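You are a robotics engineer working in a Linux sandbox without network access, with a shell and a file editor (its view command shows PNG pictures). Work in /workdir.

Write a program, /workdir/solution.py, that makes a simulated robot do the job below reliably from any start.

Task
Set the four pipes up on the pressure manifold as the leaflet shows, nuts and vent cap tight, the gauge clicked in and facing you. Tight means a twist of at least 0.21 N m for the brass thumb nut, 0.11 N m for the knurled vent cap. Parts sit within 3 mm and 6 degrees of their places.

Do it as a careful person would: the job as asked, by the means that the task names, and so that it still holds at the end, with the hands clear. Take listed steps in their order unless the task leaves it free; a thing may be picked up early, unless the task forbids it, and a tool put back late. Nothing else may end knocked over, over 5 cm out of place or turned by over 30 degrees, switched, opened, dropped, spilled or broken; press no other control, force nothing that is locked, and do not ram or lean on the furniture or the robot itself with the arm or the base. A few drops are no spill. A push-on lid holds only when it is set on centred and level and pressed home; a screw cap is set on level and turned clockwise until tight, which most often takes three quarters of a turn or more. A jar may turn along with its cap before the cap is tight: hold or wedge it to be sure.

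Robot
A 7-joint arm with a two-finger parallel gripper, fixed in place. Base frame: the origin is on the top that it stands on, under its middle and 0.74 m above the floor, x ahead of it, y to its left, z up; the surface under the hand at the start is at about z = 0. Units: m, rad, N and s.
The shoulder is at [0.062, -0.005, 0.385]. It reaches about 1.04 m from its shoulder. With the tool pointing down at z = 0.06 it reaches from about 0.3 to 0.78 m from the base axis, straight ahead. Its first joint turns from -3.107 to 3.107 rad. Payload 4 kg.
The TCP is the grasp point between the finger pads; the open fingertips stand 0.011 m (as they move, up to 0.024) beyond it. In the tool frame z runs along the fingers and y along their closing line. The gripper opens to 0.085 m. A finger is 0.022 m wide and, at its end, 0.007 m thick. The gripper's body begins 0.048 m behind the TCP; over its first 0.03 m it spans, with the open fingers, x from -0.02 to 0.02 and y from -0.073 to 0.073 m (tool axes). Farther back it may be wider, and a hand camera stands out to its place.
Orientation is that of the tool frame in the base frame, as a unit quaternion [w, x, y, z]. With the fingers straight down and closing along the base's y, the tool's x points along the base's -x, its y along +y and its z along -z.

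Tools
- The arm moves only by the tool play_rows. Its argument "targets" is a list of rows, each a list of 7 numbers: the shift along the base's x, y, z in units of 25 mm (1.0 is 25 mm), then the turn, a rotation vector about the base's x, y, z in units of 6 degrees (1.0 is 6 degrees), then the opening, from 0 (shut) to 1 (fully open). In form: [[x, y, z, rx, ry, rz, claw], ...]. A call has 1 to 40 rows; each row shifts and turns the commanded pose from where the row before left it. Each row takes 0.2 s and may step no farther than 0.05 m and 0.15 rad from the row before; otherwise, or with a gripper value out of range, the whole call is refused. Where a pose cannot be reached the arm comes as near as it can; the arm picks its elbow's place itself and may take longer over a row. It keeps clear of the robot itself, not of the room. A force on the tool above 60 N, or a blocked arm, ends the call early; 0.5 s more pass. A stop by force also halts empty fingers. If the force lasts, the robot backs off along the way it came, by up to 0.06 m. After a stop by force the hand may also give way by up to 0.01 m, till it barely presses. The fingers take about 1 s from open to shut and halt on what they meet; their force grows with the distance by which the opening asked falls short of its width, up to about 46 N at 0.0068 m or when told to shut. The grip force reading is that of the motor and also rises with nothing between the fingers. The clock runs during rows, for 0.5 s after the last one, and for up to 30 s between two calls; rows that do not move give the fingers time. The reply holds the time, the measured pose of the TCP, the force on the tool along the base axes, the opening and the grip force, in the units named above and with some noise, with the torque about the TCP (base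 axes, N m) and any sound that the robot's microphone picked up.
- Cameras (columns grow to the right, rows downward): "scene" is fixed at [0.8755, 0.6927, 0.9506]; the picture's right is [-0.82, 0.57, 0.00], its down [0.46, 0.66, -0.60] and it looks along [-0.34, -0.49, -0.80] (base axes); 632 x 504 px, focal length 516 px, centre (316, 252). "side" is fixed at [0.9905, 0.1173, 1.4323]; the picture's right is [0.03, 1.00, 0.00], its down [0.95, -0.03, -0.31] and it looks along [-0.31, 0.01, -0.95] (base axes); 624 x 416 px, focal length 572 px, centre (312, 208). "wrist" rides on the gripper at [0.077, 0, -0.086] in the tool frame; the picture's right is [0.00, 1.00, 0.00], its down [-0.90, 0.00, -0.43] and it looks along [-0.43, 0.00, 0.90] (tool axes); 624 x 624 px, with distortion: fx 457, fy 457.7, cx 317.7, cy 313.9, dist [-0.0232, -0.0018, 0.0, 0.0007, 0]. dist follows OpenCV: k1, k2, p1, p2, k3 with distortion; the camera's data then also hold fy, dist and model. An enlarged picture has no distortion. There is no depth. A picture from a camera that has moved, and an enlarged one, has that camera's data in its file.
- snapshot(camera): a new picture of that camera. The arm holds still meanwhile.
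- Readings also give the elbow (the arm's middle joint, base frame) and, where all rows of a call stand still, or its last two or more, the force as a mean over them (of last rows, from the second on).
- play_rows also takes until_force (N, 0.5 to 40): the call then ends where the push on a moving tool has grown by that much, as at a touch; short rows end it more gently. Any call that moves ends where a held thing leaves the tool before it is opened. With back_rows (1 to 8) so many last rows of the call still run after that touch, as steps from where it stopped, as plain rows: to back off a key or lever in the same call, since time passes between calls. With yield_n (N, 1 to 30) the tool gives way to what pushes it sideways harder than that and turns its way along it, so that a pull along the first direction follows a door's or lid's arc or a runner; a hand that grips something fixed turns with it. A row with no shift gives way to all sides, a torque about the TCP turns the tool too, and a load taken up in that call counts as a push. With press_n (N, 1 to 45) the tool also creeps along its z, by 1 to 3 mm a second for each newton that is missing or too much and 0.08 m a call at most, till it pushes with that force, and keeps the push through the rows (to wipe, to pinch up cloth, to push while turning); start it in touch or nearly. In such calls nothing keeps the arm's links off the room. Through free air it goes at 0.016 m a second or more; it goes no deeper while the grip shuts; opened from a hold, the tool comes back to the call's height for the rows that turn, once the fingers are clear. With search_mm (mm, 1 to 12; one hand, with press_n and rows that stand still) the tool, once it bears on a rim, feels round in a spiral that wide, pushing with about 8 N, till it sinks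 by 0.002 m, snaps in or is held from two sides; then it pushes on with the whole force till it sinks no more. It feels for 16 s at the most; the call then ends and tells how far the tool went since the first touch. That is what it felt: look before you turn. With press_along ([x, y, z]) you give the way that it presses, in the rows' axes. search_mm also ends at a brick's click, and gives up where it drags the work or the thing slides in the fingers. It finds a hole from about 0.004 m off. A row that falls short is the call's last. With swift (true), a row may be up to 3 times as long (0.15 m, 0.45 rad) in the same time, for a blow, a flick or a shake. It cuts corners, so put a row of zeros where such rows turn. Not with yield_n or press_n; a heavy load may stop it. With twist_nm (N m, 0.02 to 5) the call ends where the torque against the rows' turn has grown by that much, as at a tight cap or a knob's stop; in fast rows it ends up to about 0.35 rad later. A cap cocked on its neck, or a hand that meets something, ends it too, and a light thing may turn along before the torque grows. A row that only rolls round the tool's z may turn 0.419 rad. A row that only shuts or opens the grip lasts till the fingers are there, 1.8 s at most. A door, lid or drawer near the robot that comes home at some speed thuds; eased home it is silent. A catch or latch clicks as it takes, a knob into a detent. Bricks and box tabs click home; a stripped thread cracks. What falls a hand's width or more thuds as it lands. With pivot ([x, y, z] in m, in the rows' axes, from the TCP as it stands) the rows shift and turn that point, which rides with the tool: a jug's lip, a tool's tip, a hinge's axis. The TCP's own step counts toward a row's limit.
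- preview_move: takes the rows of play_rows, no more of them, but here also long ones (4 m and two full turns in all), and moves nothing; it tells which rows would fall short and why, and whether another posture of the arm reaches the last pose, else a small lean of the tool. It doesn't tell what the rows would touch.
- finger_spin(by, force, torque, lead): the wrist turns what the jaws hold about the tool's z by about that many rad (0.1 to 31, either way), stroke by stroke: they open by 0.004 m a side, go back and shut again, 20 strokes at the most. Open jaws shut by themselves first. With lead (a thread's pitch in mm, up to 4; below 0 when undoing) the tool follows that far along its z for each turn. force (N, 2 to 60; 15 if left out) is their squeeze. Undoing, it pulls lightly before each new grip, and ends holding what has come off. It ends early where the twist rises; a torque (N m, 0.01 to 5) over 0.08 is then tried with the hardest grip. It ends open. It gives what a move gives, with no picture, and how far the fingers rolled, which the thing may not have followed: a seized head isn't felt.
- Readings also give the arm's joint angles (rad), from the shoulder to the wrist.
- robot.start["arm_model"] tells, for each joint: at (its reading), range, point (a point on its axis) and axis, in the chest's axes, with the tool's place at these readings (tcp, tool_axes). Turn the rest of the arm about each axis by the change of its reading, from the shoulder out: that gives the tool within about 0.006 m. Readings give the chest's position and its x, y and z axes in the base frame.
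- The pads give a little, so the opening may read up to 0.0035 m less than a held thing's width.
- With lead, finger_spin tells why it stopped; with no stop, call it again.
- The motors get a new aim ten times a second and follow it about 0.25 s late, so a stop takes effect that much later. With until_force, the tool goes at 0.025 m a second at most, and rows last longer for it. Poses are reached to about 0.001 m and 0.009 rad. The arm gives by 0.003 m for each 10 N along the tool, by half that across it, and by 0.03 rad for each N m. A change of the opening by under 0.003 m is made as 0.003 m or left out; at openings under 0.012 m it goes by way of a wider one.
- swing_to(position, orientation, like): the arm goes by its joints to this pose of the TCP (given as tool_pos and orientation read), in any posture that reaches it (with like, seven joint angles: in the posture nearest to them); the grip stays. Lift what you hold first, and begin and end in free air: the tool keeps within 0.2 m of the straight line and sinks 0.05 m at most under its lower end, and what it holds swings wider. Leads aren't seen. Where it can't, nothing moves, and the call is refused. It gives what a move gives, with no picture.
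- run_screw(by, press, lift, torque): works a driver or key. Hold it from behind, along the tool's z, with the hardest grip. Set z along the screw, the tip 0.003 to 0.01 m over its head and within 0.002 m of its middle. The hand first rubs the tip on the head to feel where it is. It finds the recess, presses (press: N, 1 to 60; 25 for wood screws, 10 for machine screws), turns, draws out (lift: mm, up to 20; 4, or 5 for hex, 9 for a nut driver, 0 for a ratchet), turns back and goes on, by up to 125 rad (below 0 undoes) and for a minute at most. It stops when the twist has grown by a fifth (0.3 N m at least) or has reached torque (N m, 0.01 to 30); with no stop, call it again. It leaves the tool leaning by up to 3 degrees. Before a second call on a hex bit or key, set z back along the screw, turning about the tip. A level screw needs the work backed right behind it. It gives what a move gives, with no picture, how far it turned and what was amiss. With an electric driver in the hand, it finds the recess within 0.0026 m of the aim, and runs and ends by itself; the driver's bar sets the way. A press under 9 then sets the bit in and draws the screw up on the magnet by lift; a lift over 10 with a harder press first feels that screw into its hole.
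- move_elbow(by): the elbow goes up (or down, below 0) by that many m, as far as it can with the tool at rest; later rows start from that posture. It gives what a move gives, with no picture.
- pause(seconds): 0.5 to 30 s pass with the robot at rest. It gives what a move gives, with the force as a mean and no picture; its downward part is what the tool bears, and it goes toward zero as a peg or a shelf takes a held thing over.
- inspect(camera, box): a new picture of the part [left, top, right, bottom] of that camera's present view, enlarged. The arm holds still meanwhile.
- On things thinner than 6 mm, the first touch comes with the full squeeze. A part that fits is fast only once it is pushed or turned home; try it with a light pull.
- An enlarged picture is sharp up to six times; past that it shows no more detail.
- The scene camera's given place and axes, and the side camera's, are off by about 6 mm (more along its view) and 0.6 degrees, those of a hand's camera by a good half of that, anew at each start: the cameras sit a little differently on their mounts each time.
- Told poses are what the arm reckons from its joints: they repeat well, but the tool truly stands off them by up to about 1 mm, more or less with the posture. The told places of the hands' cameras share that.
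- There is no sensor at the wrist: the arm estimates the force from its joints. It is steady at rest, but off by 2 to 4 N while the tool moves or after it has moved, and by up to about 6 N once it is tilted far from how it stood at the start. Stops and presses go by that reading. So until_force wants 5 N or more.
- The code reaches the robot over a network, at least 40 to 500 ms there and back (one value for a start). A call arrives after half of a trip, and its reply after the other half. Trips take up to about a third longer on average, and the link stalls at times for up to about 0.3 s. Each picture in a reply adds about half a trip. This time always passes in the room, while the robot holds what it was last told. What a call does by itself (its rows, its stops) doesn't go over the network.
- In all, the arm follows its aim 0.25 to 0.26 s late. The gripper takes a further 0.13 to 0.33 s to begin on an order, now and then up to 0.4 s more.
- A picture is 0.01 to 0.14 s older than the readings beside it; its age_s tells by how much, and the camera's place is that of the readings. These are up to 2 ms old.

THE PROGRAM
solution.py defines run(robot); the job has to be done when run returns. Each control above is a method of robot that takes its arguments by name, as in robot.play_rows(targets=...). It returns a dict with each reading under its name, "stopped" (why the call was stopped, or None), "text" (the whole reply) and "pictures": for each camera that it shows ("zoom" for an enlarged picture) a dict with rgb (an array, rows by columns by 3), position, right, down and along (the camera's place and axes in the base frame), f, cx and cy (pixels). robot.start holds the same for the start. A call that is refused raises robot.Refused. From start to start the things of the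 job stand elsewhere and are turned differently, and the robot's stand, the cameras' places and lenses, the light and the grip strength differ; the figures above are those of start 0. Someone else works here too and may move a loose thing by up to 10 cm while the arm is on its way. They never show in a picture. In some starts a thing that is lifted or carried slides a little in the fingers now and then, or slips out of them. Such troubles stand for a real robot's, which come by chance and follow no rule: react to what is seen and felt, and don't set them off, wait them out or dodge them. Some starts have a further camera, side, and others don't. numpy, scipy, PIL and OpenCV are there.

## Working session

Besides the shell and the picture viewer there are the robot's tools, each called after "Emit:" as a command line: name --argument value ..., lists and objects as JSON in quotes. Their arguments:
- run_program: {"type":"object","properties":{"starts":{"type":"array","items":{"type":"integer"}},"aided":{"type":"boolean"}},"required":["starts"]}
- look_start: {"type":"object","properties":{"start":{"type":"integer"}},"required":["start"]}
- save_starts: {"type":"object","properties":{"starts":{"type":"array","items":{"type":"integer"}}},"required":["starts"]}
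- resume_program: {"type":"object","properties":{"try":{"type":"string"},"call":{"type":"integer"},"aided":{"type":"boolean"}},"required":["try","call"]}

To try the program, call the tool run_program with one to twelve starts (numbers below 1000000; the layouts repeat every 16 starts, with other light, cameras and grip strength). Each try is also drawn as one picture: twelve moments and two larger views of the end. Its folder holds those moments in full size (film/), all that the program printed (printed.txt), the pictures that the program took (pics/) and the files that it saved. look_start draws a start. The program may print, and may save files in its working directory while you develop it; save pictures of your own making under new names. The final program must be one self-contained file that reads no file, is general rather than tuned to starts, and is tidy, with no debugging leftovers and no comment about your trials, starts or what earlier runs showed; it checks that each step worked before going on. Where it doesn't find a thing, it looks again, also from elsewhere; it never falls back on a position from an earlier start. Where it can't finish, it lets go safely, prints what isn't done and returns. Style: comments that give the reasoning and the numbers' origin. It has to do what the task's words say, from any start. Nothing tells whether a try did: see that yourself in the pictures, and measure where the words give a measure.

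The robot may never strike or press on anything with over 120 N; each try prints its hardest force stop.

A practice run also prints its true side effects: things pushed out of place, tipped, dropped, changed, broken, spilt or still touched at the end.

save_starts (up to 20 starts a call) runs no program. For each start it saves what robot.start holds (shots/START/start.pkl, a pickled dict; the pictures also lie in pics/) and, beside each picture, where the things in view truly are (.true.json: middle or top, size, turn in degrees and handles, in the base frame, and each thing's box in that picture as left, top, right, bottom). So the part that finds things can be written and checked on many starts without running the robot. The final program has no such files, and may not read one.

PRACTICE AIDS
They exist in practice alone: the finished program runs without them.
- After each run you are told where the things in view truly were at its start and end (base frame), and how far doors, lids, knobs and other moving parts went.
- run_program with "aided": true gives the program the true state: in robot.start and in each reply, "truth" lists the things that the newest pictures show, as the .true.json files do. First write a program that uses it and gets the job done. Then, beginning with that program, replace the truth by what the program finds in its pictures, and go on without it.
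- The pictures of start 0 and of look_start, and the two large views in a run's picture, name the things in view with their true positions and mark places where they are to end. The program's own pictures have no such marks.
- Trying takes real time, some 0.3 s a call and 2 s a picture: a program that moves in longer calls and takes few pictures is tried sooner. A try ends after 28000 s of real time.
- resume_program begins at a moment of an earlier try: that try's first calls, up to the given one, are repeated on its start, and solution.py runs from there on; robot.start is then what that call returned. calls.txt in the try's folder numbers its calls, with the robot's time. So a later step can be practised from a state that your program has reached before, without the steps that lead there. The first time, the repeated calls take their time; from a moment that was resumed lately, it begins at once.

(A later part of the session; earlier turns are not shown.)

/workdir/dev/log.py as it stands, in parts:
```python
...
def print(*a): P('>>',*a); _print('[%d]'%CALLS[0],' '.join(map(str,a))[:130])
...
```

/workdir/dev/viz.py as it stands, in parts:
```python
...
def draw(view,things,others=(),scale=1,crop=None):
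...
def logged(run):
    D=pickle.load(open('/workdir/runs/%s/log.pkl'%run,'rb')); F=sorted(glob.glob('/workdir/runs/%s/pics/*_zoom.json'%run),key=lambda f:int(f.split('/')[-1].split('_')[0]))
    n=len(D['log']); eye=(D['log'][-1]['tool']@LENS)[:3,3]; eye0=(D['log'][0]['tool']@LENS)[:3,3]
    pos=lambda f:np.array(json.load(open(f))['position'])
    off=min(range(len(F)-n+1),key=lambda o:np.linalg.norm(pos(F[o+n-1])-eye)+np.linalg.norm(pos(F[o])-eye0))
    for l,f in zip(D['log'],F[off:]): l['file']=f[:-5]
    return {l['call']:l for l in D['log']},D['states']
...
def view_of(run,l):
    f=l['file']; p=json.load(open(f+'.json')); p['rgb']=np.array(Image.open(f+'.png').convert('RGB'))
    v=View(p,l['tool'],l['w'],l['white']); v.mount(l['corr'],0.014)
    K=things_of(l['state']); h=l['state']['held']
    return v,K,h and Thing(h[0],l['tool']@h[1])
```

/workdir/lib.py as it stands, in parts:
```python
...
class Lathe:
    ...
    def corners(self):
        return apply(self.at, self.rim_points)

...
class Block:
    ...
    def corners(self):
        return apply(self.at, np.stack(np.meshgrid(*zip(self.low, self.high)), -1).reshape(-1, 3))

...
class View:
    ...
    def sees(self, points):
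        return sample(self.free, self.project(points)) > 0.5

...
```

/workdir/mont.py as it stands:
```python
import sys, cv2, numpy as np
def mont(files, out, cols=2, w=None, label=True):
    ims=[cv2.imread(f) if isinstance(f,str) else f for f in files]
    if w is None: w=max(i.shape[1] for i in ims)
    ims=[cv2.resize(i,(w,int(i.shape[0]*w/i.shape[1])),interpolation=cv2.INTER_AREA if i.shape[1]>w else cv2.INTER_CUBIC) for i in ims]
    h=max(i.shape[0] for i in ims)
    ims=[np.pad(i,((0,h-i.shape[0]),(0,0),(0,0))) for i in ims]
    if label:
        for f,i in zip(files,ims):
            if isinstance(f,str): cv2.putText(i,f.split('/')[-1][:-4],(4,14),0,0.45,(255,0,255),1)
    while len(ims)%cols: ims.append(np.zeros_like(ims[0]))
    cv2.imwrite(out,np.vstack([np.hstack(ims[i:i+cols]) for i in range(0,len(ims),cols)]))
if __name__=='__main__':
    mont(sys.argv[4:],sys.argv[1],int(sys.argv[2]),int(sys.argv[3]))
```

```bash
cd /workdir && cat dev/log.py dev/t_all.py dev/moves.py dev/see.py; ls runs | tail -15; python dev/moves.py 041_start19 545 572
```

```text
# ---- dev logging ----
import pickle,time
LOG=[]; MOVES=[]; CALLS=[0]
import resource; T0=time.time()
DEV=open('dev.txt','w'); _print=print
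def P(*a): _print('[%d %.0fs]'%(CALLS[0],CLOCK[0]),*a,file=DEV,flush=True)
def print(*a): P('>>',*a); _print('[%d]'%CALLS[0],' '.join(map(str,a))[:130])
CLOCK=[0]; TRUTH={}
def mm(v,d=1): return np.round(np.asarray(v)*1e3,d).tolist()
def dg(v,d=1): return np.round(np.degrees(v),d).tolist()
def instrument(b,first=0):
    CALLS[0]=first
    call=b.arm.call
    def call2(name,**k):
        r=call(name,**k); CALLS[0]+=1; CLOCK[0]=r.get('clock',CLOCK[0])
        MOVES.append((CALLS[0],name,b.arm.tool,b.arm.width,b.arm.force,b.arm.torque,b.arm.joints,{x:y for x,y in k.items() if x!='targets'},len(k.get('targets',[]))))
        if r.get('truth'): TRUTH['now']=r['truth']; watch(b,r['truth'])
        if r.get('stopped') and not (QUIET[0] and 'torque grew' in r['stopped']): P('  STOP',r['stopped'].replace('stopped in ','').replace('the force on the tool changed by as much as was asked','force').replace('the torque grew by the amount asked','twist').split(';')[0][:90],'F',np.round(b.arm.force,1).tolist())
        snd=r.get('sound') or r.get('sounds') or r.get('heard')
        if snd: P('  SOUND',[(k,v) for k,v in r.items() if v is snd]); b.arm.heard+='' if r.get('heard') else str(snd)
        return r
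    b.arm.call=call2
    snap=b.snap
    def snap2(*a,**k):
        v=snap(*a,**k); LOG.append(dict(call=CALLS[0],tool=v.tool,w=v.width,white=v.white,q=b.arm.joints,corr=b.correction,state=state(b))); return v
    b.snap=snap2
def state(b): return dict(things=[(t.kind,t.at,t.seated) for t in b.things],held=b.held and (b.held.kind,b.held.at),corr=b.correction,table=b.table is not None and cv2.convexHull(np.float32(b.table))[:,0],white=b.whole.white,opening=b.arm.opening,aim=b.arm.aim)
STATES={}
def checkpoint(b,name):
    STATES[CALLS[0]]=state(b); P('==',name,'(real %.0f cpu %.0f rss %d)'%(time.time()-T0,time.process_time(),resource.getrusage(0).ru_maxrss/1024))
def restore(b,st):
    b.things=[]
    for k,a,s in st['things']: t=Thing(k,np.array(a)); t.seated=s; b.things.append(t)
    b.held=st['held'] and Thing(st['held'][0],np.array(st['held'][1])); b.correction=np.array(st['corr']); b.table=np.array(st['table']); b.whole.white=np.float32(st['white']); b.arm.opening=st['opening']; b.arm.aim=np.array(st['aim'])
def save(): pickle.dump(dict(log=LOG,states=STATES,moves=MOVES),open('log.pkl','wb'))
def err(t):
    tt=[x for x in TRUTH.get('now') or [] if t.kind.split()[0] in x['name']]
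    if not tt: return ''
    x=min(tt,key=lambda x:np.linalg.norm(x['centre']-t.centre())); return 'err %s tilt %s'%(mm(t.centre()-x['centre']),x.get('tilt'))
def wrap_method(cls,name,after):
    f=getattr(cls,name)
    def g(self,*a,**k):
        r=f(self,*a,**k); after(self,r,*a); return r
    setattr(cls,name,g)
_fit=fit; LASTFIT=[None]
def fit(*a,**k):
    r=_fit(*a,**k); LASTFIT[0]=r; return r
wrap_method(Bench,'examine',lambda b,r,t,*a:P('examined',t.kind,mm(t.centre()),'tilt',dg(tilt_of(t.at)),err(t)))
wrap_method(Bench,'find_near',lambda b,r,t:P('FIND NEAR',r,t.kind,mm(t.centre()),'tilt',dg(tilt_of(t.at)),err(t)))
wrap_method(Bench,'seek',lambda b,t,*a:P('SOUGHT',t.kind,mm(t.centre()),'tilt',dg(tilt_of(t.at)),err(t)))
wrap_method(Job,'review',lambda b,r:P('reviewed; undone',[s.name for s in b.undone() if s.part]))
_measure=Bench.measure
def measure(b,t,*a):
    r=_measure(b,t,*a)
    if not r: P('  NOT THERE',t.kind,mm(t.centre()),err(t))
    return r
Bench.measure=measure
WATCH={}
def watch(b,r):
    # reports loose things whose true place jumps while they are not in the hand
    for x in r:
        k=x['name']; c=np.array(x['centre']); old=WATCH.setdefault(k,[])
        if not any(np.linalg.norm(c-o)<0.006 for o in old):
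            if SURVEYED[0] and np.linalg.norm(c-b.arm.tool[:3,3])>0.06 and not (b.held and b.held.kind.split()[0] in k): P('  TRUTH new place',k,mm(c,0),'tilt',x.get('tilt'))
            old.append(c)
SURVEYED=[False]
_lih=Hands.look_in_hand
def lih(self):
    a=self.held.placed(self.held.at); _lih(self); h=self.held
    P('  in hand',h.kind,'w',mm(self.arm.width),'moved',mm(h.centre()-a.centre()),dg(turn_of(h.at[:3,:3]@a.at[:3,:3].T)),'sup %.2f'%h.support)
Hands.look_in_hand=lih
_track=Bench.track
def track(self,t,v,*k):
    a=t.at; r=_track(self,t,v,*k)
    if t.kind=='manifold' or np.abs(t.at-a).max()>0.002: P('  track',t.kind,mm((t.at-a)[:2,3]),dg(wrap(heading(t.at[:3,0])-heading(a[:3,0])),2),'sup %.2f'%r)
    return r
Bench.track=track
_plan=plan
def plan(t,*a):
    r=_plan(t,*a)
    P('  plan',t.kind,r and 'lean %.0f gap %.1f > lean %.0f %s'%(180-dg(tilt_of(r[0].tool)),(r[0].opening-width_of(t.kind))*500,180-dg(tilt_of(r[1].tool)),'goal' if r[2] else 'station %s tilt %.0f'%(mm(r[1].at[:3,3],0),dg(tilt_of(r[1].at))))); return r
def begin(robot):
    if RESUME:
        st=dict(robot.pause(seconds=0.5)); st['pictures']=robot.snapshot(camera='wrist')['pictures']; robot.start=st
    b=Job(robot); instrument(b,RESUME[0]+2 if RESUME else 0)
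    if RESUME: restore(b,RESUME[1])
    return b
def _wrung(b,t,part,*a):
    m=[m for m in MOVES if 'twist_nm' in m[7]][-1]
    if t is not None or VERBOSE[0]: P('   stroke',t and round(t,2),'T',np.round(m[5],2).tolist(),'F',np.round(m[4],1).tolist(),'w',mm(m[3]),'z',mm(m[2][2,3]))
wrap_method(Job,'wring',_wrung)
def _sighted(b,s,part,place):
    if part.kind in THREADS: P('  sight',part.kind,s and (mm(b.offset(s,place)[:2]),'sup %.2f'%s.support,err(s)))
wrap_method(Job,'sight',_sighted)
wrap_method(Job,'hanging',lambda b,r,g,place:P('  hanging',mm(b.offset(g,place)[:2]),'tilt',dg(b.offset(g,place)[2]),err(g)))
wrap_method(Bench,'unwind',lambda b,r:P('  UNWOUND',np.round(b.arm.joints,2).tolist()))
wrap_method(Job,'push',lambda b,r,g,p:P('  pushed, opening',mm(p.opening)))
VERBOSE=[False]; QUIET=[False]
_confirm=Job.confirm
def confirm(b,part,place):
    try: _confirm(b,part,place)
    finally:
        s=LASTFIT[0]; a,o,t=b.offset(s,place); P('  confirm',part.kind,'aside',mm(a),'over',mm(o),'turned',dg(t),'sup %.2f'%s.support,err(s))
Job.confirm=confirm
ORDER=list(PIPES)
_assemble=Job.assemble
def assemble(b,step):
    _assemble(b,step); step.part.move(b.nearest(step.part,step.place)); step.part.seated=True; checkpoint(b,step.name); save()
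Job.assemble=assemble
_recover=Job.recover
def recover(b):
    P('RECOVER held',b.held and b.held.kind,'w',mm(b.arm.width),'tool',mm(b.arm.tool[:3,3],0)); _recover(b)
Job.recover=recover
def prepare(b):
    if not RESUME:
        b.prepare(); P('found',len(b.things),[s.kind for s in b.steps[4:8]]==ORDER,'manifold z',mm(b.one('manifold').at[2,3]))
        for t in b.things:
            if 'tray' in t.kind or t.kind=='manifold':
                o=[c for k,v in WATCH.items() if t.kind.split()[-1] in k for c in v]
                if o: P('  ',t.kind,'off',mm(min(np.linalg.norm((c-t.centre())[:2]) for c in o)),'sup %.2f'%getattr(t,'support',0))
        checkpoint(b,'survey')
    else:
        b.steps=leaflet_steps(ORDER)
        for s in b.steps:
            for t in b.all(s.kind):
                if t.seated and b.offset(t,s.place)[0]<0.01: s.part=t; s.fastened=True
    SURVEYED[0]=True
def verdict(b):
    T=TRUTH.get('now') or []; m=[x for x in T if 'manifold' in x['name']]
    if not m: return
    M=b.one('manifold').at.copy(); M[:2,3]=m[0]['centre'][:2]; M[2,3]=0; out=[]
    for s in b.steps:
        g=apply(M@s.place,Thing(s.kind,np.eye(4)).middle); tt=[x for x in T if s.kind.split()[0] in x['name'] and np.linalg.norm(x['centre']-g)<0.02]
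        if tt: d=tt[0]['centre']-g; out.append('%s %.1f/%.1f/%s'%(s.kind[:3],1e3*np.hypot(*d[:2]),1e3*d[2],tt[0].get('tilt')))
    P('TRUE aside/over/tilt',' '.join(out))
def phantoms(b):
    for name,kind,place in steps(ORDER)[:15]:
        t=Thing(kind,b.goal(place)); t.seated=True; b.things.append(t)
def Z(b,tool): return 'dz %.1f dxy %s F %s T %s w %.1f'%((b.arm.tool[2,3]-tool[2,3])*1e3,mm((b.arm.tool-tool)[:2,3]),np.round(b.arm.force,1).tolist(),np.round(b.arm.torque,2).tolist(),b.arm.width*1e3)
def run(robot):
    b=begin(robot)
    try:
        prepare(b); b.work(); verdict(b); print('DONE')
    except Trouble as e: print('GIVING UP',e)
    finally: save()
    b.withdraw()
import sys; sys.path[:0]=['/workdir','/workdir/dev']
from viz import *
D=pickle.load(open('/workdir/runs/%s/log.pkl'%sys.argv[1],'rb'))
for m in D['moves']:
    if int(sys.argv[2])<=m[0]<=int(sys.argv[3]) and m[1]!='inspect':
        p=to_polar(m[2]); print(m[0],m[1][:7],np.round(m[2][:3,3]*1e3,1).tolist(),'lean %.2f %.2f roll %.2f'%tuple(p[3:]),'w %.1f'%(m[3]*1e3),'F',np.round(m[4],1).tolist(),'q' ,np.round(m[6],2).tolist() if len(sys.argv)>4 else '',*m[7].values(),'n',m[8])
# see.py RUN cols width call...  : logged pictures with the outlines known at the time
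import sys; sys.path[:0]=['/workdir','/workdir/dev']
from viz import *
run=sys.argv[1]; L,S=logged(run); ims=[]
for c in sys.argv[4:]:
    c=min(L,key=lambda k:abs(k-int(c))); v,K,h=view_of(run,L[c]); K=[t for t in K if t.kind!='leaflet']+([h] if h else [])
    im=draw(v,[t for t in K if v.sees(t.corners()).any()],K); cv2.putText(im,str(c),(8,28),0,0.9,(0,255,255),2); ims.append(im)
mont(ims,'/workdir/dbg/a.png',int(sys.argv[2]),int(sys.argv[3]))
040_start25
040_start3
040_start4
040_start7
040_start9
041_start18
041_start19
041_start23
041_start24
041_start27
041_start29
041_start30
041_start31
041_start41
041_start42
545 move_el [797.8, -277.1, 172.0] lean -0.44 -0.39 roll 0.03 w 85.2 F [1.5, -0.9, -2.1] q  0.3 n 0
548 preview [797.8, -277.1, 172.0] lean -0.44 -0.39 roll 0.03 w 85.2 F [1.5, -0.9, -2.1] q  n 9
549 play_ro [792.2, -340.5, 134.3] lean -0.03 -0.53 roll -0.05 w 46.5 F [0.1, -1.3, -1.5] q  n 8
550 play_ro [791.1, -341.4, 121.0] lean -0.02 -0.52 roll -0.05 w 46.5 F [1.0, -1.3, -1.6] q  12 n 1
552 play_ro [792.0, -340.4, 111.3] lean -0.02 -0.52 roll -0.05 w 46.5 F [0.1, -1.0, -0.9] q  n 1
553 play_ro [792.1, -340.8, 80.8] lean -0.02 -0.52 roll -0.05 w 46.5 F [1.0, -0.4, -0.1] q  12 n 10
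554 play_ro [792.1, -340.8, 81.1] lean -0.02 -0.52 roll -0.05 w 31.5 F [0.9, -0.5, 0.1] q  n 1
555 play_ro [791.6, -340.2, 111.4] lean -0.02 -0.52 roll -0.05 w 31.5 F [1.7, -1.1, -2.9] q  n 5
557 preview [791.6, -340.2, 111.4] lean -0.02 -0.52 roll -0.05 w 31.5 F [1.7, -1.1, -2.9] q  n 19
558 play_ro [460.4, 143.6, 223.4] lean 0.67 0.35 roll 2.05 w 31.5 F [2.6, 2.3, -0.7] q  n 36
559 move_el [460.9, 144.3, 223.4] lean 0.66 0.35 roll 2.05 w 31.5 F [1.5, 1.9, -1.7] q  0.3 n 0
560 play_ro [460.9, 144.3, 135.2] lean 0.67 0.34 roll 2.04 w 31.5 F [3.6, 1.1, -0.3] q  12 n 3
563 play_ro [461.4, 143.9, 125.5] lean 0.68 0.34 roll 2.04 w 31.5 F [1.0, 2.9, 0.0] q  n 1
564 play_ro [462.2, 143.9, 121.8] lean 0.68 0.34 roll 2.04 w 31.5 F [2.7, 3.3, 0.0] q  7 n 12
565 play_ro [461.8, 143.7, 121.8] lean 0.68 0.35 roll 2.06 w 31.5 F [2.1, 4.0, 6.4] q  10 4 [0, 0, -1] n 3
566 play_ro [461.4, 142.1, 158.6] lean 0.67 0.34 roll 2.05 w 31.5 F [3.2, 3.2, -2.0] q  40 n 5
567 preview [461.4, 142.1, 158.6] lean 0.67 0.34 roll 2.05 w 31.5 F [3.2, 3.2, -2.0] q  n 8
568 play_ro [461.5, 142.3, 217.5] lean 0.67 0.34 roll 2.04 w 31.5 F [1.7, 1.1, -1.3] q  n 7
569 play_ro [461.3, 143.9, 134.8] lean 0.68 0.34 roll 2.04 w 31.5 F [2.8, 1.3, -0.6] q  12 n 3
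572 play_ro [461.9, 143.8, 125.4] lean 0.68 0.35 roll 2.04 w 31.5 F [3.4, 1.9, -1.4] q  n 1
```

```bash
cd /workdir && grep -n -A30 "== black pipe" runs/041_start19/dev.txt | cut -c1-170; cat src/35_fit.py; cat src/10_geom.py | sed -n 75,173p
```

```text
78:[538 922s] == black pipe on port 3 (real 1052 cpu 73 rss 337)
79-[547 935s] examined yellow pipe [797.0, -343.3, 44.7] tilt 0.1 err [-0.0, -0.3, -0.3] tilt 0
80-[547 935s]   plan yellow pipe lean 30 gap 7.0 > lean 30 goal
81-[556 949s]   in hand yellow pipe w 31.5 moved [-9.2, -0.1, -4.2] [-0.0, -13.0, -0.0] sup 0.85
82-[561 966s]   in hand yellow pipe w 31.5 moved [0.9, 0.6, -1.0] [0.1, -0.6, 0.1] sup 0.88
83-[562 966s]   track manifold [0.7, 0.3] 0.03 sup 0.51
84-[564 970s]   STOP row 6: force F [2.7, 3.3, 0.0]
85-[565 987s] >> yellow pipe on port 4: the yellow pipe met something on its way down; trying again.
86-[565 987s] RECOVER held yellow pipe w 31.5 tool [462.0, 144.0, 122.0]
87-[570 997s]   in hand yellow pipe w 31.5 moved [-0.2, 0.0, -0.1] [0.0, -0.3, 0.0] sup 0.89
88-[571 997s]   track manifold [0.0, -0.1] 0.05 sup 0.55
89-[576 1004s]   STOP row 5: force F [1.7, 3.0, 0.0]
90-[577 1022s] >> yellow pipe on port 4: the yellow pipe met something on its way down; trying again.
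91-[577 1022s] RECOVER held yellow pipe w 31.5 tool [462.0, 143.0, 122.0]
92-[582 1031s]   in hand yellow pipe w 31.5 moved [0.3, 0.3, -0.3] [0.1, -0.9, 0.1] sup 0.91
93-[583 1031s]   track manifold [0.0, 0.2] 0.04 sup 0.55
94-[589 1041s]   STOP row 5: force F [1.1, 2.4, 0.2]
95-[590 1058s] >> yellow pipe on port 4: the yellow pipe met something on its way down; trying again.
96-[590 1058s] RECOVER held yellow pipe w 31.5 tool [461.0, 143.0, 121.0]
97-[595 1068s]   in hand yellow pipe w 31.5 moved [-0.2, -0.2, -0.2] [-0.0, 0.3, -0.0] sup 0.89
98-[596 1068s]   track manifold [0.1, -0.4] 0.02 sup 0.54
99-[602 1078s]   STOP row 5: force F [2.0, 3.0, 0.7]
100-[603 1095s] >> yellow pipe on port 4: the yellow pipe met something on its way down; trying again.
101-[603 1095s] RECOVER held yellow pipe w 31.5 tool [461.0, 143.0, 122.0]
102-[608 1105s]   in hand yellow pipe w 31.2 moved [0.0, -0.2, -0.2] [-0.0, -0.5, -0.0] sup 0.89
103-[609 1105s]   track manifold [-0.0, 0.0] 0.04 sup 0.53
104-[612 1110s]   STOP row 5: force F [2.4, 2.5, -0.5]
105-[613 1128s] >> yellow pipe on port 4: the yellow pipe met something on its way down; trying again.
106-[613 1128s] RECOVER held yellow pipe w 31.2 tool [462.0, 143.0, 122.0]
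107-[618 1137s]   in hand yellow pipe w 31.2 moved [0.3, 0.1, -0.4] [0.0, 0.1, 0.0] sup 0.92
108-[619 1137s]   track manifold [-0.2, 0.1] 0.02 sup 0.52
# ---------------------------------------------------------------------------
# Fitting a thing's outline to pictures
# ---------------------------------------------------------------------------

def outline_in(view, thing, others):
    """The visible points on the edges of the thing's coloured solids: their
    places, pixels, normals in the picture and weights. Last comes, for points
    of the silhouette, the colour that ends there; their normals point outward."""
    eye = apply(inverse(thing.at), view.eye)
    edges = [(k, *solid.edges(eye)) for k, solid in enumerate(thing.solids) if solid.colour]
    owner = np.concatenate([np.full(len(p), k) for k, p, _ in edges])
    points = apply(thing.at, np.vstack([p for _, p, _ in edges]))
    ways = np.vstack([w for _, _, w in edges]) @ thing.at[:3, :3].T
    seen = view.sees(points)
    owner, points, ways = owner[seen], points[seen], ways[seen]
    pixels, distance = view.project(points), np.linalg.norm(points - view.eye, axis=1)
    tangents = (view.project(points + 1e-4 * ways) - pixels) * (distance / view.f / 1e-4)[:, None]
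    normals = unit(tangents[:, ::-1] * (1, -1))
    # One ray to each side of a point tells whether it is hidden, and what lies beside it.
    aside = normals * (0.15 * MM * view.f / distance)[:, None]
    rays = view.rays(np.r_[pixels - aside, pixels + aside])
    depth, colour = (a.reshape(2, -1) for a in first_met([thing, *others], view.eye, rays))
    own = colours_of(thing.solids)[owner]
    inside = (colour == own) & (depth < distance + 8 * MM)
    keep = (depth.max(axis=0) > distance - MM) & inside.any(axis=0)
    normals = normals * np.where(inside[0], 1, -1)[:, None]
    ending = np.where((colour[0] != colour[1]) & (colour != "hole").all(axis=0), own, "")
    return points[keep], pixels[keep], normals[keep], np.linalg.norm(tangents, axis=1)[keep], ending[keep]


def edge_misses(view, thing, others, reach):
    """Looks across the thing's edges, up to `reach` metres either way, for the
    real ones. From afar only the end of a colour is unmistakable; within 2 mm
    any step in the picture serves, and is sharper. Gives the edges' points, the
    direction in which each would have to move, by how much, and a weight."""
    points, pixels, normals, weights, ending = outline_in(view, thing, others)
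    depth = apply(view.back, points)[:, 2]
    span = max(reach * view.f / np.linalg.norm(thing.centre() - view.eye), 1.5)
    step = max(span / 12, 0.5)
    offsets = step * np.arange(-int(1.3 * span / step) - 3, int(1.3 * span / step) + 4)
    at = pixels[:, None] + normals[:, None] * offsets[:, None]
    slope = np.zeros(at.shape[:2])
    if reach > 2 * MM:
        for colour in thing.colours:
            sure = sample(view.colour(colour), at[ending == colour])
            slope[ending == colour] = -0.3 * ndimage.gaussian_filter1d(sure, 1.5, order=1, mode="nearest")
    else:
        light = np.array([sample(view.light()[..., k], at) for k in range(3)])
        slope = np.sqrt((ndimage.gaussian_filter1d(light, 1.0, order=1, mode="nearest") ** 2).mean(axis=0))
    peak = (slope[:, 1:-1] >= slope[:, :-2]) & (slope[:, 1:-1] > slope[:, 2:]) & (slope[:, 1:-1] > 0)
    merit = peak * np.sqrt(np.abs(slope[:, 1:-1])) * np.exp(-0.5 * (offsets[1:-1] / span) ** 2)
    best = merit.argmax(axis=1) + 1
    a, b, c = (slope[np.arange(len(best)), best + k] for k in (-1, 0, 1))
    misses = offsets[best] + step * np.clip(0.5 * (c - a) / np.maximum(2 * b - a - c, 1e-6), -1, 1)
    clear = sample(view.free, at[:, ::3]).min(axis=1, initial=1) > 0.5
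    weights = weights * clear * peak.any(axis=1) * ramp(b, 0.006, 0.035)
    slant = (normals * (pixels - view.centre)).sum(axis=1) / view.f
    ways = np.c_[normals, -slant] @ view.camera[:3, :3].T
    return points, ways, misses * depth / view.f, weights


def solve_robustly(rows, misses, weights, scale, prior, stiffness):
    """Least squares that gives up on misses well over `scale`, and is drawn to
    `prior`. Edge errors are about 0.3 mm and shared by some six neighbours."""
    change = np.zeros(rows.shape[1])
    for k in range(4):
        weight = weights / (1 + ((misses - rows @ change) / (scale * (2 if k == 0 else 1))) ** 2) ** 2
        weighted = rows.T * weight / (6 * (0.3 * MM) ** 2)
        change = np.linalg.solve(weighted @ rows + np.diag(stiffness), weighted @ misses + stiffness * prior)
    return change


# How far (m and rad) a fit may be expected to move a thing from the first guess.
FREE = np.array([0.02, 0.02, 0.01, 0.5, 0.5, 0.5])
LEVEL = np.array([0.02, 0.02, 0.01, 1e-4, 1e-4, 0.5])
STANDING = np.array([0.02, 0.02, 1e-5, 1e-4, 1e-4, 0.5])


def fit(thing, views, others=(), loose=FREE, reaches=(6, 4, 2.5, 1.8, 1.2, 1), axes=np.eye(3)):
    """The thing moved so that its outline lies on the pictures' edges. `loose`
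    is given along `axes`. The arm's errors differ from view to view, so each of
    several views may slip by some 0.4 mm. The result's `support` is the share
    of the outline that found an edge close by."""
    first, slips = thing, np.zeros((len(views), 3))
    stiffness = np.r_[loose, np.full(slips.size, 0.4 * MM if len(views) > 1 else 1e-6)] ** -2.0
    for reach in np.array(reaches) * MM:
        found = [edge_misses(view, thing.placed(shifted(thing.at, slip)), others, reach) for view, slip in zip(views, slips)]
        points, ways, misses, weights = (np.concatenate(a) for a in zip(*found))
        centre = thing.centre()
        rows = np.c_[ways @ axes, np.cross(points - centre, ways) @ axes, block_diag(*(each[1] for each in found))]
        gone = np.r_[(centre - first.centre()) @ axes, turn_of(thing.at[:3, :3] @ first.at[:3, :3].T) @ axes, slips.ravel()]
        change = solve_robustly(rows, misses, weights, 0.5 * reach, -gone, stiffness)
        spin = turn(axes @ change[3:6])
        thing = thing.placed(pose(centre + axes @ change[:3] - spin @ centre, spin) @ thing.at)
        slips += change[6:].reshape(-1, 3)
    close = np.exp(-0.5 * ((misses - rows @ change) / (0.5 * reach)) ** 2)
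    thing.support = (np.minimum(4 * weights, 1) * close).sum() / max(len(weights), 10)
    return thing


def likeness(thing, views, others=(), unseen=0.0):
    """How well the thing's colours fill its silhouettes and end there, up to 1.
    What the others account for already counts little."""
    gain = area = 0
    cell = max(thing.radius / 30, 1.3 * MM)
    for view in views:
        corners = view.project(thing.corners())
        step = cell * view.f / max(apply(view.back, thing.centre())[2], 0.05)
        low, high = np.maximum(corners.min(axis=0) - 4 * step, 0), np.minimum(corners.max(axis=0) + 4 * step, view.size)
        if (high - low).min() < 4 * step:
            continue
        pixels = np.stack(np.meshgrid(*(np.arange(a, b, step) for a, b in zip(low, high))), -1)
        rays = view.rays(pixels.reshape(-1, 2))
        depth, colour, foreign, foreign_colour = (a.reshape(pixels.shape[:2]) for some in ([thing], others)
                                                  for a in first_met(some, view.eye, rays))
        body, free = np.isfinite(depth), sample(view.free, pixels) > 0.5
        # Faces seen at a graze mirror their surroundings, and rims are blurred.
        facing = np.maximum(cell / np.hypot(cell, np.hypot(*np.gradient(np.minimum(depth, 9)))), 0.2)
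        for name in thing.colours:
            sure = sample(view.colour(name), pixels)
            inside = (colour == name) & free & (depth < foreign + 2 * MM)
            ring = ndimage.binary_dilation(inside, iterations=3) & ~ndimage.binary_dilation(body | np.isfinite(foreign))
            gain += (np.minimum(2 * sure - 1, np.where(foreign_colour == name, 0.3, 1)) * facing)[inside].sum()
            gain -= sure[ring & free].sum() * (0.7 if name in HUES else 0.3)
            area += facing[inside].sum()
        if thing.kind == "gauge":
            gain -= (sample(view.colour("black"), pixels) * facing)[(colour == "dial") & free & (depth < foreign)].sum() / 2
    return gain / area if area * cell ** 2 > 1e-4 else unseen


def calibrate(views, manifold, correction, reaches):
    """Solves for the manifold's pose and for where the camera truly sits on the
    hand, which is told only to about 4 mm and 0.4 degrees. The two come apart
    because the views are taken with the hand turned differently."""
    loose = np.r_[0.02, 0.02, 0.7 * MM, 1e-4, 1e-4, 0.5, [4 * MM] * 3, [0.007] * 3]
    for reach in np.array(reaches) * MM:
        rows, misses, weights = [], [], []
        for view in views:
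            view.mount(correction)
            points, ways, miss, weight = edge_misses(view, manifold, (), reach)
            lens = -np.c_[ways @ view.camera[:3, :3], np.cross(points - view.eye, ways) @ view.camera[:3, :3]]
            rows.append(np.c_[ways, np.cross(points - manifold.at[:3, 3], ways), lens])
            misses.append(miss)
            weights.append(weight)
        gone = np.r_[0, 0, manifold.at[2, 3], 0, 0, 0, correction[:3, 3], turn_of(correction[:3, :3])]
        change = solve_robustly(np.vstack(rows), np.concatenate(misses), np.concatenate(weights),
                                0.5 * reach, -gone, loose ** -2.0)
        manifold = manifold.placed(pose(manifold.at[:3, 3] + change[:3], turn(UP * change[5]) @ manifold.at[:3, :3]))
        correction = correction @ pose(change[6:9], turn(change[9:]))
    return manifold, correction
    axis = np.cross(a, b)
    if np.linalg.norm(axis) < 1e-9:
        axis = np.cross(a, (0.6, 0.8, 0.1))
    return turn(unit(axis) * angle_between(a, b))


class Lathe:
    """A turned solid. Its outline is a list of (radius, height) in mm that
    starts at the bottom and runs outward, up and back in."""

    def __init__(self, outline, colour=None, at=None):
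        self.outline = np.array(outline, float) * MM
        self.colour = colour
        self.at = np.eye(4) if at is None else at
        self.back = inverse(self.at)
        self.reach = np.linalg.norm(self.outline, axis=1).max()
        sides = unit(np.diff(self.outline, axis=0))
        sharp = (sides * np.roll(sides, 1, axis=0)).sum(axis=1) < 0.8
        rims = self.outline[:-1][sharp] if len(sides) > 1 else self.outline[1:]
        r, z, a = np.array([(r, z, a) for r, z in rims if r > 0
                            for a in np.linspace(0, 2 * np.pi, int(12 + 1400 * r), endpoint=False)]).T
        self.rim_points = np.c_[r * np.cos(a), r * np.sin(a), z]
        self.rim_ways = np.c_[-np.sin(a), np.cos(a), 0 * a]
        walls = []
        for p, q in zip(self.outline, self.outline[1:]):
            if q[1] - p[1] > 2 * MM:
                n = int(np.clip((q[1] - p[1]) / (3 * MM), 1, 16))
                walls += [(*(p + (q - p) * (i + 0.5) / n), (q[0] - p[0]) / (q[1] - p[1])) for i in range(n)]
        self.walls = np.array(walls).reshape(-1, 3)

    def corners(self):
        return apply(self.at, self.rim_points)

    def edges(self, eye):
        """Points that may lie on an edge as seen from eye, and their tangents."""
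        eye = apply(self.back, eye)
        r, z, slope = np.repeat(self.walls, 2, axis=0).T
        # A wall's limb is where its normal stands square to the line of sight.
        cosine = (r + slope * (eye[2] - z)) / (np.hypot(eye[0], eye[1]) + 1e-9)
        a = heading(eye) + np.arccos(np.clip(cosine, -1, 1)) * np.resize([1, -1], len(r))
        points = np.r_[self.rim_points, np.c_[r * np.cos(a), r * np.sin(a), z]]
        ways = np.r_[self.rim_ways, np.c_[slope * np.cos(a), slope * np.sin(a), 1 + 0 * a]]
        return apply(self.at, points), ways @ self.at[:3, :3].T

    def hit(self, eye, rays):
        """How far each unit ray runs from eye before it meets the solid."""
        eye, rays = apply(self.back, eye), rays @ self.at[:3, :3]
        depth = np.full(len(rays), np.inf)
        near = eye @ eye - (rays @ eye) ** 2 < self.reach ** 2
        if not near.any():
            return depth
        dx, dy, dz = rays[near].T[:, :, None]
        (r0, z0), (r1, z1) = self.outline[:-1].T, self.outline[1:].T
        level = np.abs(z1 - z0) < 1e-9
        with np.errstate(all="ignore"):
            t = (z0[level] - eye[2]) / dz
            r = np.hypot(eye[0] + t * dx, eye[1] + t * dy)
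            found = [np.where((t > 0) & ((r - r0[level]) * (r - r1[level]) <= 0), t, np.inf)]
            r0, z0, r1, z1 = r0[~level], z0[~level], r1[~level], z1[~level]
            slope = (r1 - r0) / (z1 - z0)
            at_eye = r0 + slope * (eye[2] - z0)
            a = dx ** 2 + dy ** 2 - (slope * dz) ** 2
            b = eye[0] * dx + eye[1] * dy - at_eye * slope * dz
            root = np.sqrt(b ** 2 - a * (eye[0] ** 2 + eye[1] ** 2 - at_eye ** 2))
            for t in ((-b - root) / a, (-b + root) / a):
                z = eye[2] + t * dz
                found.append(np.where((t > 0) & ((z - z0) * (z - z1) <= 0), t, np.inf))
        depth[near] = np.hstack(found).min(axis=1)
        return depth


class Block:
    """A box between two corners, given in mm."""

    def __init__(self, low, high, colour=None, at=None):
        self.low, self.high = np.minimum(low, high) * MM, np.maximum(low, high) * MM
        self.colour = colour
        self.at = np.eye(4) if at is None else at
        self.back = inverse(self.at)

    def corners(self):
        return apply(self.at, np.stack(np.meshgrid(*zip(self.low, self.high)), -1).reshape(-1, 3))

    def edges(self, eye):
        """Points along the twelve edges, and the edges' directions."""
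        points, ways = [], []
        for k in range(3):
            n = int(np.ceil((self.high[k] - self.low[k]) / (6 * MM)))
            spans = list(zip(self.low, self.high))
            spans[k] = self.low[k] + (self.high[k] - self.low[k]) * (np.arange(n) + 0.5) / n
            points.append(np.stack(np.meshgrid(*spans), -1).reshape(-1, 3))
            ways.append(np.tile(np.eye(3)[k], (4 * n, 1)))
        return apply(self.at, np.vstack(points)), np.vstack(ways) @ self.at[:3, :3].T

    def hit(self, eye, rays):
        eye, rays = apply(self.back, eye), rays @ self.at[:3, :3] + 1e-12
        a, b = (self.low - eye) / rays, (self.high - eye) / rays
        enter, leave = np.minimum(a, b).max(axis=1), np.maximum(a, b).min(axis=1)
        return np.where((enter < leave) & (enter > 0), enter, np.inf)
```

```bash
cd /workdir && python dev/see.py 041_start19 2 800 556 561
```

```text
(no output)
```

View /workdir/dbg/a.png

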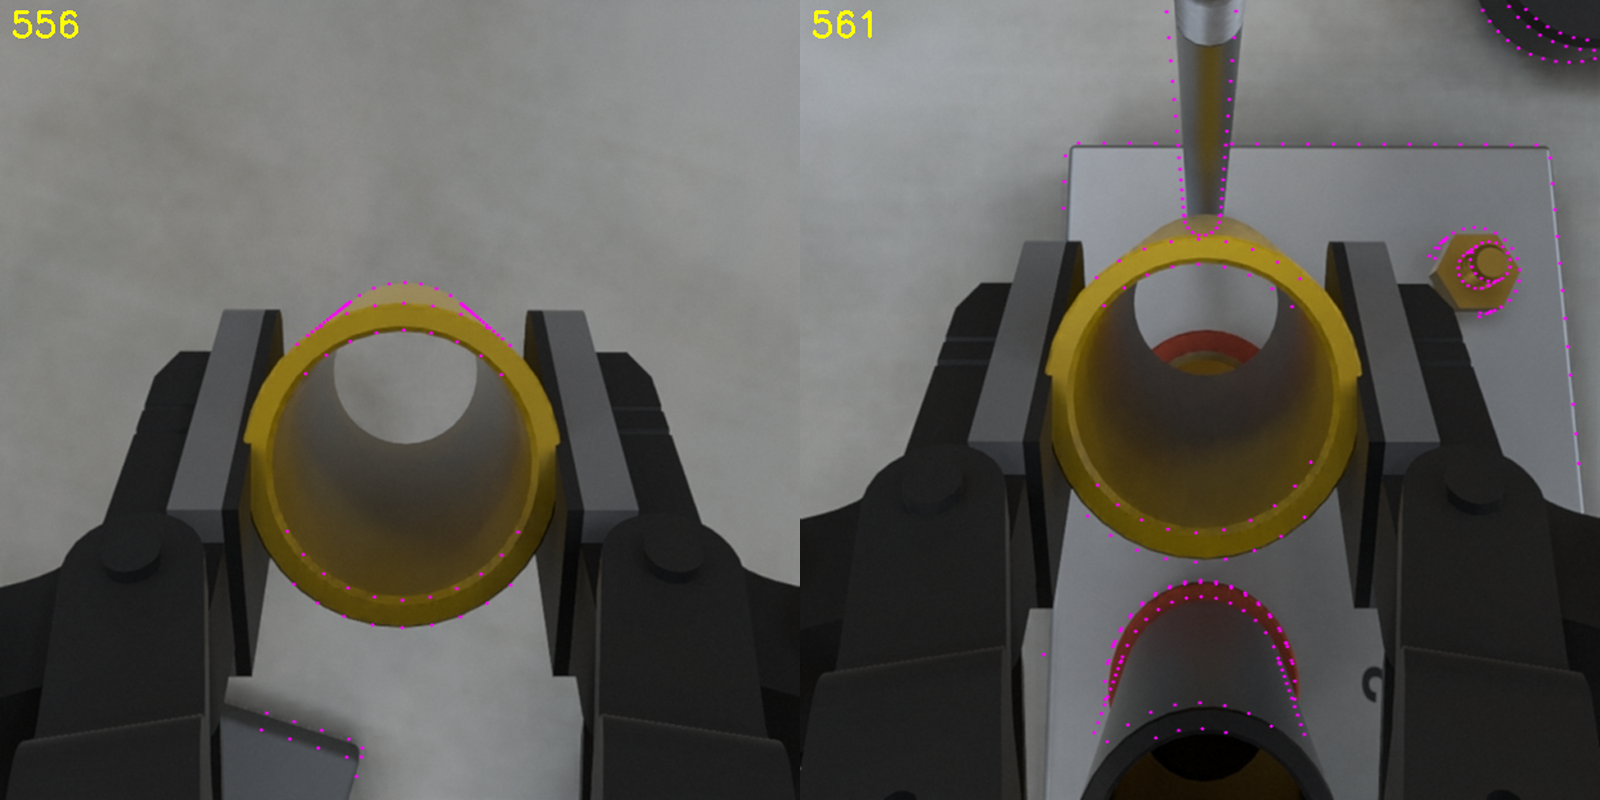

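```bash
cd /workdir && cat dev/viz.py; grep -n "def merit" -A8 src/40_search.py; grep -h "in hand" runs/038_*/dev.txt runs/041_*/dev.txt | wc -l; for r in runs/038_* runs/041_*; do grep "in hand" $r/dev.txt | python3 -c "
import sys,re
for l in sys.stdin:
    m=re.search(r'moved (\[.*?\]) (\[.*?\]) sup (\S+)',l); a=eval(m[1]); b=eval(m[2]); s=float(m[3])
    if max(map(abs,a))>3 or max(map(abs,b))>5 or s<0.55: print('$r'[5:],l.strip())
"; done; nproc
```

```text
import sys; sys.path[:0]=['/workdir','/workdir/dev']
from lib import *
from mont import mont
def draw(view,things,others=(),scale=1,crop=None):
    im=cv2.resize(view.rgb[:,:,::-1],None,fx=scale,fy=scale,interpolation=cv2.INTER_CUBIC)
    for t in things:
        try: p,px,n,w,c=outline_in(view,t,[o for o in others if o is not t])
        except Exception as e: continue
        for u in px: cv2.circle(im,tuple(np.round(((u+0.5)*scale-0.5)*16).astype(int)),12,(255,0,255),-1,cv2.LINE_AA,4)
    if crop is not None:
        u=(view.project(crop[0][None])[0]*scale).astype(int); r=int(crop[1]*view.f/apply(view.back,crop[0])[2]*scale)
        im=np.pad(im,((2*r,2*r),(2*r,2*r),(0,0))); u=np.clip(u,-r,im.shape[0]-3*r)
        im=im[u[1]+r:u[1]+3*r,u[0]+r:u[0]+3*r]
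    return im
def warp(v,img,o,ex,ey,shape):
    lens=np.array([[v.f,0,v.centre[0]],[0,v.f,v.centre[1]],[0,0,1]])@v.back[:3]
    G=np.r_[np.c_[ex,ey,o],[[0,0,1]]]
    return cv2.warpPerspective(img,lens@G,shape,flags=cv2.INTER_LINEAR|cv2.WARP_INVERSE_MAP)
def ortho(V,T,w,h,c=0.0005,grid=0.02):
    """mean of views on the xy plane of T, centred; x right, y up"""
    sh=(int(w/c),int(h/c)); o=apply(T,np.array([-w/2,h/2,0])); S=0;N=0
    for v in V:
        f=warp(v,v.free,o,T[:3,0]*c,-T[:3,1]*c,sh)[...,None]/255.; S=S+warp(v,v.rgb,o,T[:3,0]*c,-T[:3,1]*c,sh)*f; N=N+f
    im=np.ascontiguousarray(np.clip(S/(N+1e-6)*1.1,0,255)[:,:,::-1].astype(np.uint8))
    for k in range(-20,21):
        for j in range(-20,21):
            cv2.circle(im,(int(round((w/2+k*grid)/c)),int(round((h/2+j*grid)/c))),2 if k%5==0 and j%5==0 else 1,(0,0,255) if k==0 or j==0 else (0,255,0),-1)
    return im
import pickle
def load(run):
    D=pickle.load(open('/workdir/runs/%s/log.pkl'%run,'rb')); V=[]
    for l in D['log']:
        v=View(l['pic'],l['tool'],l['w'],l['white']); v.mount(D['corr'],0.014); v.tag=l['tag']; V.append(v)
    return V,[Thing(k,a) for k,a in D['things']],D
import json,glob
from PIL import Image
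def logged(run):
    D=pickle.load(open('/workdir/runs/%s/log.pkl'%run,'rb')); F=sorted(glob.glob('/workdir/runs/%s/pics/*_zoom.json'%run),key=lambda f:int(f.split('/')[-1].split('_')[0]))
    n=len(D['log']); eye=(D['log'][-1]['tool']@LENS)[:3,3]; eye0=(D['log'][0]['tool']@LENS)[:3,3]
    pos=lambda f:np.array(json.load(open(f))['position'])
    off=min(range(len(F)-n+1),key=lambda o:np.linalg.norm(pos(F[o+n-1])-eye)+np.linalg.norm(pos(F[o])-eye0))
    for l,f in zip(D['log'],F[off:]): l['file']=f[:-5]
    return {l['call']:l for l in D['log']},D['states']
def things_of(st):
    K=[]
    for k,a,s in st['things']: t=Thing(k,np.array(a)); t.seated=s; K.append(t)
    return K
def view_of(run,l):
    f=l['file']; p=json.load(open(f+'.json')); p['rgb']=np.array(Image.open(f+'.png').convert('RGB'))
    v=View(p,l['tool'],l['w'],l['white']); v.mount(l['corr'],0.014)
    K=things_of(l['state']); h=l['state']['held']
    return v,K,h and Thing(h[0],l['tool']@h[1])
140:def merit(thing):
141-    """Of two fits that are about as good, the upright one is the likelier."""
142-    return thing.share + 1.5 * thing.support + 0.08 * (tilt_of(thing.at) < 0.2)
143-
144-
145-def find(kind, count, evidence, others, sure=0.6):
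146-    """Up to `count` things of the kind, beside the others that are known."""
147-    candidates = []
148-    for guesses in evidence.guesses(kind, 2 * count + 6, 2 if kind in ("leaflet", "manifold", "yoke") else 5, others) if count else ():
621
038_start4 [771 1102s]   in hand stopper w 35.2 moved [1.1, -0.3, 3.6] [-0.1, -0.0, 0.0] sup 0.82
038_start5 [452 603s]   in hand green pipe w 31.2 moved [8.9, 0.1, 5.6] [0.0, 13.3, 0.0] sup 0.58
038_start5 [763 1069s]   in hand nut w 30.0 moved [0.1, -0.0, 0.1] [0.0, -0.7, -0.0] sup 0.51
041_start18 [450 820s]   in hand blue pipe w 30.9 moved [-3.6, -0.1, -2.7] [-0.1, 1.0, -0.0] sup 0.78
041_start18 [480 871s]   in hand green pipe w 31.5 moved [5.1, 0.2, 7.6] [0.0, 11.8, 0.0] sup 0.78
041_start18 [526 954s]   in hand green pipe w 30.9 moved [-0.2, -0.6, -4.4] [-0.0, 0.5, 0.0] sup 0.75
041_start18 [797 1438s]   in hand nut w 26.1 moved [0.0, -0.0, 0.0] [-0.0, 0.0, 0.0] sup 0.23
041_start18 [853 1530s]   in hand nut w 29.7 moved [-0.0, -0.0, 0.0] [-0.0, 0.0, 0.0] sup 0.23
041_start18 [993 1836s]   in hand nut w 30.0 moved [-0.0, -0.0, 0.0] [0.0, 0.0, -0.0] sup 0.31
041_start19 [556 949s]   in hand yellow pipe w 31.5 moved [-9.2, -0.1, -4.2] [-0.0, -13.0, -0.0] sup 0.85
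041_start30 [1041 1876s]   in hand cap w 28.1 moved [-0.0, -0.0, -0.0] [0.0, 0.0, -0.0] sup 0.04
041_start30 [1185 2201s]   in hand gauge w 47.5 moved [0.0, -0.0, 0.0] [-0.0, -0.0, -0.0] sup 0.33
041_start31 [350 602s]   in hand gasket w 5.6 moved [3.0, 0.6, -4.9] [-0.0, 1.5, -0.0] sup 0.74
041_start31 [1340 2540s]   in hand gauge w 47.6 moved [0.0, 1.8, -0.9] [0.2, -1.6, 0.0] sup 0.52
041_start31 [1344 2549s]   in hand gauge w 47.6 moved [-0.7, 0.2, -0.2] [0.1, -1.4, -0.0] sup 0.49
2
```

```bash
cd /workdir && cat > dev/see2.py <<'E'
# see2.py cols width RUN:call ... : logged pictures of several runs with the outlines known at the time
import sys; sys.path[:0]=['/workdir','/workdir/dev']
from viz import *
ims=[]; C={}
for a in sys.argv[3:]:
    run,c=a.split(':'); run=run.replace('_','_start'); L=C.setdefault(run,None) or logged(run)[0]; C[run]=L
    c=min(L,key=lambda k:abs(k-int(c))); v,K,h=view_of(run,L[c]); K=[t for t in K if t.kind!='leaflet']+([h] if h else [])
    im=draw(v,[t for t in K if v.sees(t.corners()).any()],K); cv2.putText(im,'%s:%d'%(a.split(':')[0],c),(8,28),0,0.9,(0,255,255),2); ims.append(im)
mont(ims,'/workdir/dbg/a.png',int(sys.argv[1]),int(sys.argv[2]))
E
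python dev/see2.py 4 450 038_5:452 041_18:450 041_18:480 041_18:526 041_18:797 041_18:853 041_18:993 041_30:1041 041_30:1185 041_31:1340 041_31:350 038_5:763; sed -n '/== yoke/,$p' runs/041_start18/dev.txt | cut -c1-150 | head -70
```

```text
[776 1404s] == yoke (real 1567 cpu 86 rss 337)
[785 1416s] examined nut [513.6, 323.2, 7.6] tilt 1.3 err [-0.4, -0.8, -0.4] tilt 0
[785 1416s]   plan nut lean 1 gap 7.0 > lean 0 goal
[797 1438s]   in hand nut w 26.1 moved [0.0, -0.0, 0.0] [-0.0, 0.0, 0.0] sup 0.23
[799 1440s]   STOP row 1: the held thing left the tool F [-0.2, 0.5, -1.8]
[799 1440s] >> left nut: the arm stopped: stopped in row 1: the held thing left the tool; the commanded pose is now the measured one; trying again.
[799 1440s] RECOVER held nut w 0.0 tool [513.0, 324.0, 63.0]
[806 1451s]   track manifold [-0.0, 0.9] -0.0 sup 0.49
[806 1451s] reviewed; undone ['left nut']
[815 1465s]   NOT THERE nut [513.2, 323.9, 8.2] err [25.2, -51.1, 0.2] tilt 180
[831 1492s] FIND NEAR True nut [488.0, 374.7, 7.5] tilt 178.0 err [-0.0, -0.3, -0.5] tilt 180
[840 1506s] examined nut [488.0, 375.0, 3.0] tilt 0.9 err [0.0, -0.0, -5.0] tilt 180
[840 1506s]   plan nut lean 1 gap 7.0 > lean 0 goal
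[853 1530s]   in hand nut w 29.7 moved [-0.0, -0.0, 0.0] [-0.0, 0.0, 0.0] sup 0.23
[855 1532s]   STOP row 1: the held thing left the tool F [-0.5, -0.4, 0.3]
[855 1532s] >> left nut: the arm stopped: stopped in row 1: the held thing left the tool; the commanded pose is now the measured one; trying again.
[855 1532s] RECOVER held nut w 0.0 tool [488.0, 375.0, 61.0]
[863 1547s]   track manifold [-0.1, -0.1] 0.04 sup 0.50
[863 1547s] reviewed; undone ['left nut']
[882 1572s] examined nut [492.8, 403.9, 7.4] tilt 1.3 err [-0.2, -0.1, -0.6] tilt 0
[882 1572s]   plan nut lean 1 gap 7.0 > lean 0 goal
[892 1594s]   in hand nut w 29.7 moved [-0.3, -0.3, 0.2] [-0.1, -0.4, -0.0] sup 0.89
[896 1602s]   in hand nut w 29.7 moved [0.1, -0.2, 0.3] [-0.1, -0.2, -0.0] sup 0.88
[897 1602s]   track manifold [0.1, 0.2] 0.0 sup 0.57
[909 1624s]   track manifold [-0.0, -0.0] 0.03 sup 0.61
[910 1624s]   sight nut ([0.7, 6.9], 'sup 0.86', 'err [-0.4, -0.9, -0.7] tilt 0')
[962 1785s]   track manifold [0.0, -0.2] 0.01 sup 0.60
[963 1785s]   sight nut ([0.7, 0.7], 'sup 0.89', 'err [-0.4, -1.1, -2.0] tilt 0')
[964 1785s]   sight nut ([0.7, 0.7], 'sup 0.89', 'err [-0.4, -1.1, -2.0] tilt 0')
[964 1785s]   confirm nut aside 0.9 over 4.0 turned 0.7 sup 0.67 err [-0.8, 0.4, 1.4] tilt 0
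[964 1785s] == left nut (real 2295 cpu 98 rss 337)
[974 1802s] examined nut [297.1, 445.7, 16.1] tilt 10.2 err [0.1, -0.3, -0.9] tilt 10
[974 1802s]   plan nut lean 5 gap 7.0 > lean 15 goal
[988 1827s]   in hand nut w 30.0 moved [0.3, -0.2, -0.3] [-0.3, -0.0, 0.1] sup 0.83
[993 1836s]   in hand nut w 30.0 moved [-0.0, -0.0, 0.0] [0.0, 0.0, -0.0] sup 0.31
[994 1836s]   track manifold [0.3, -0.2] -0.11 sup 0.53
[1003 1853s]   track manifold [0.3, -0.5] 0.0 sup 0.49
[1004 1853s]   sight nut ([0.3, 6.5], 'sup 0.89', 'err [0.1, -0.5, -1.1] tilt 0')
[1050 2006s]   track manifold [0.0, 0.2] 0.0 sup 0.49
[1051 2006s]   sight nut ([0.3, 0.7], 'sup 0.87', 'err [0.2, -0.3, -2.0] tilt 0')
[1054 2011s]   track manifold [-0.5, 0.4] -0.01 sup 0.55
[1055 2011s]   sight nut ([0.4, 0.5], 'sup 0.89', 'err [-0.5, -1.0, -2.1] tilt 0')
[1076 2088s]   STOP row 20: twist F [0.9, 0.6, 0.0]
[1077 2089s]    stroke 1.27 T [-0.25, 0.2, -0.11] F [0.9, 0.6, 0.0] w 28.8 z 167.8
[1080 2097s]   STOP row 5: twist F [0.5, 1.3, 0.8]
[1081 2098s]    stroke 0.24 T [-0.31, 0.21, 0.01] F [0.5, 1.3, 0.8] w 28.8 z 168.0
[1084 2104s]   STOP row 6: twist F [0.6, 0.2, 0.1]
[1085 2105s]    stroke 0.28 T [0.03, 0.17, -0.14] F [0.6, 0.2, 0.1] w 29.1 z 167.7
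[1088 2111s]   STOP row 6: twist F [0.0, -1.6, 1.5]
[1089 2113s]    stroke 0.3 T [0.02, 0.2, -0.04] F [0.0, -1.6, 1.5] w 29.1 z 168.1
[1093 2118s]   track manifold [-0.2, 0.6] 0.1 sup 0.59
[1094 2118s]   sight nut ([0.6, -0.2], 'sup 0.85', 'err [-0.5, -0.5, -0.8] tilt 0')
[1097 2123s]   track manifold [0.3, -0.9] -0.0 sup 0.43
[1098 2123s]   sight nut ([0.7, 0.6], 'sup 0.87', 'err [-0.0, -0.2, -2.0] tilt 0')
[1112 2179s]   STOP row 12: twist F [0.5, 0.2, 0.0]
[1113 2181s]    stroke 0.74 T [-0.12, 0.11, 0.05] F [0.5, 0.2, 0.0] w 30.0 z 168.3
[1116 2199s]   STOP row 40: twist F [1.8, 0.2, 1.8]
[1117 2201s]    stroke 2.73 T [-0.25, 0.35, -0.08] F [1.8, 0.2, 1.8] w 29.7 z 167.7
[1120 2211s]   STOP row 7: twist F [1.5, 0.0, 1.8]
[1121 2213s]    stroke 0.42 T [-0.15, 0.35, 0.07] F [1.5, 0.0, 1.8] w 29.1 z 167.9
[1124 2218s]   STOP row 3: twist F [0.2, -1.1, 1.3]
[1125 2220s]    stroke 0.04 T [0.03, 0.08, 0.07] F [0.2, -1.1, 1.3] w 29.7 z 167.9
[1128 2226s]   STOP row 7: twist F [-0.2, -0.1, 0.3]
[1129 2227s]    stroke 0.37 T [-0.18, 0.19, -0.17] F [-0.2, -0.1, 0.3] w 29.1 z 167.6
[1134 2233s]   track manifold [0.9, 0.5] -0.16 sup 0.48
[1135 2233s]   sight nut ([0.6, -0.7], 'sup 0.86', 'err [-0.0, -0.1, -1.4] tilt 0')
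[1136 2233s]   sight nut ([0.6, -0.7], 'sup 0.86', 'err [-0.0, -0.1, -1.4] tilt 0')
[1136 2233s]   confirm nut aside 1.3 over 6.6 turned 0.7 sup 0.29 err [-0.6, 1.0, 6.0] tilt 0
[1136 2233s] == right nut, and both nuts tight (real 3762 cpu 107 rss 337)
[1145 2247s] examined cap [243.2, 385.3, 17.8] tilt 0.1 
```

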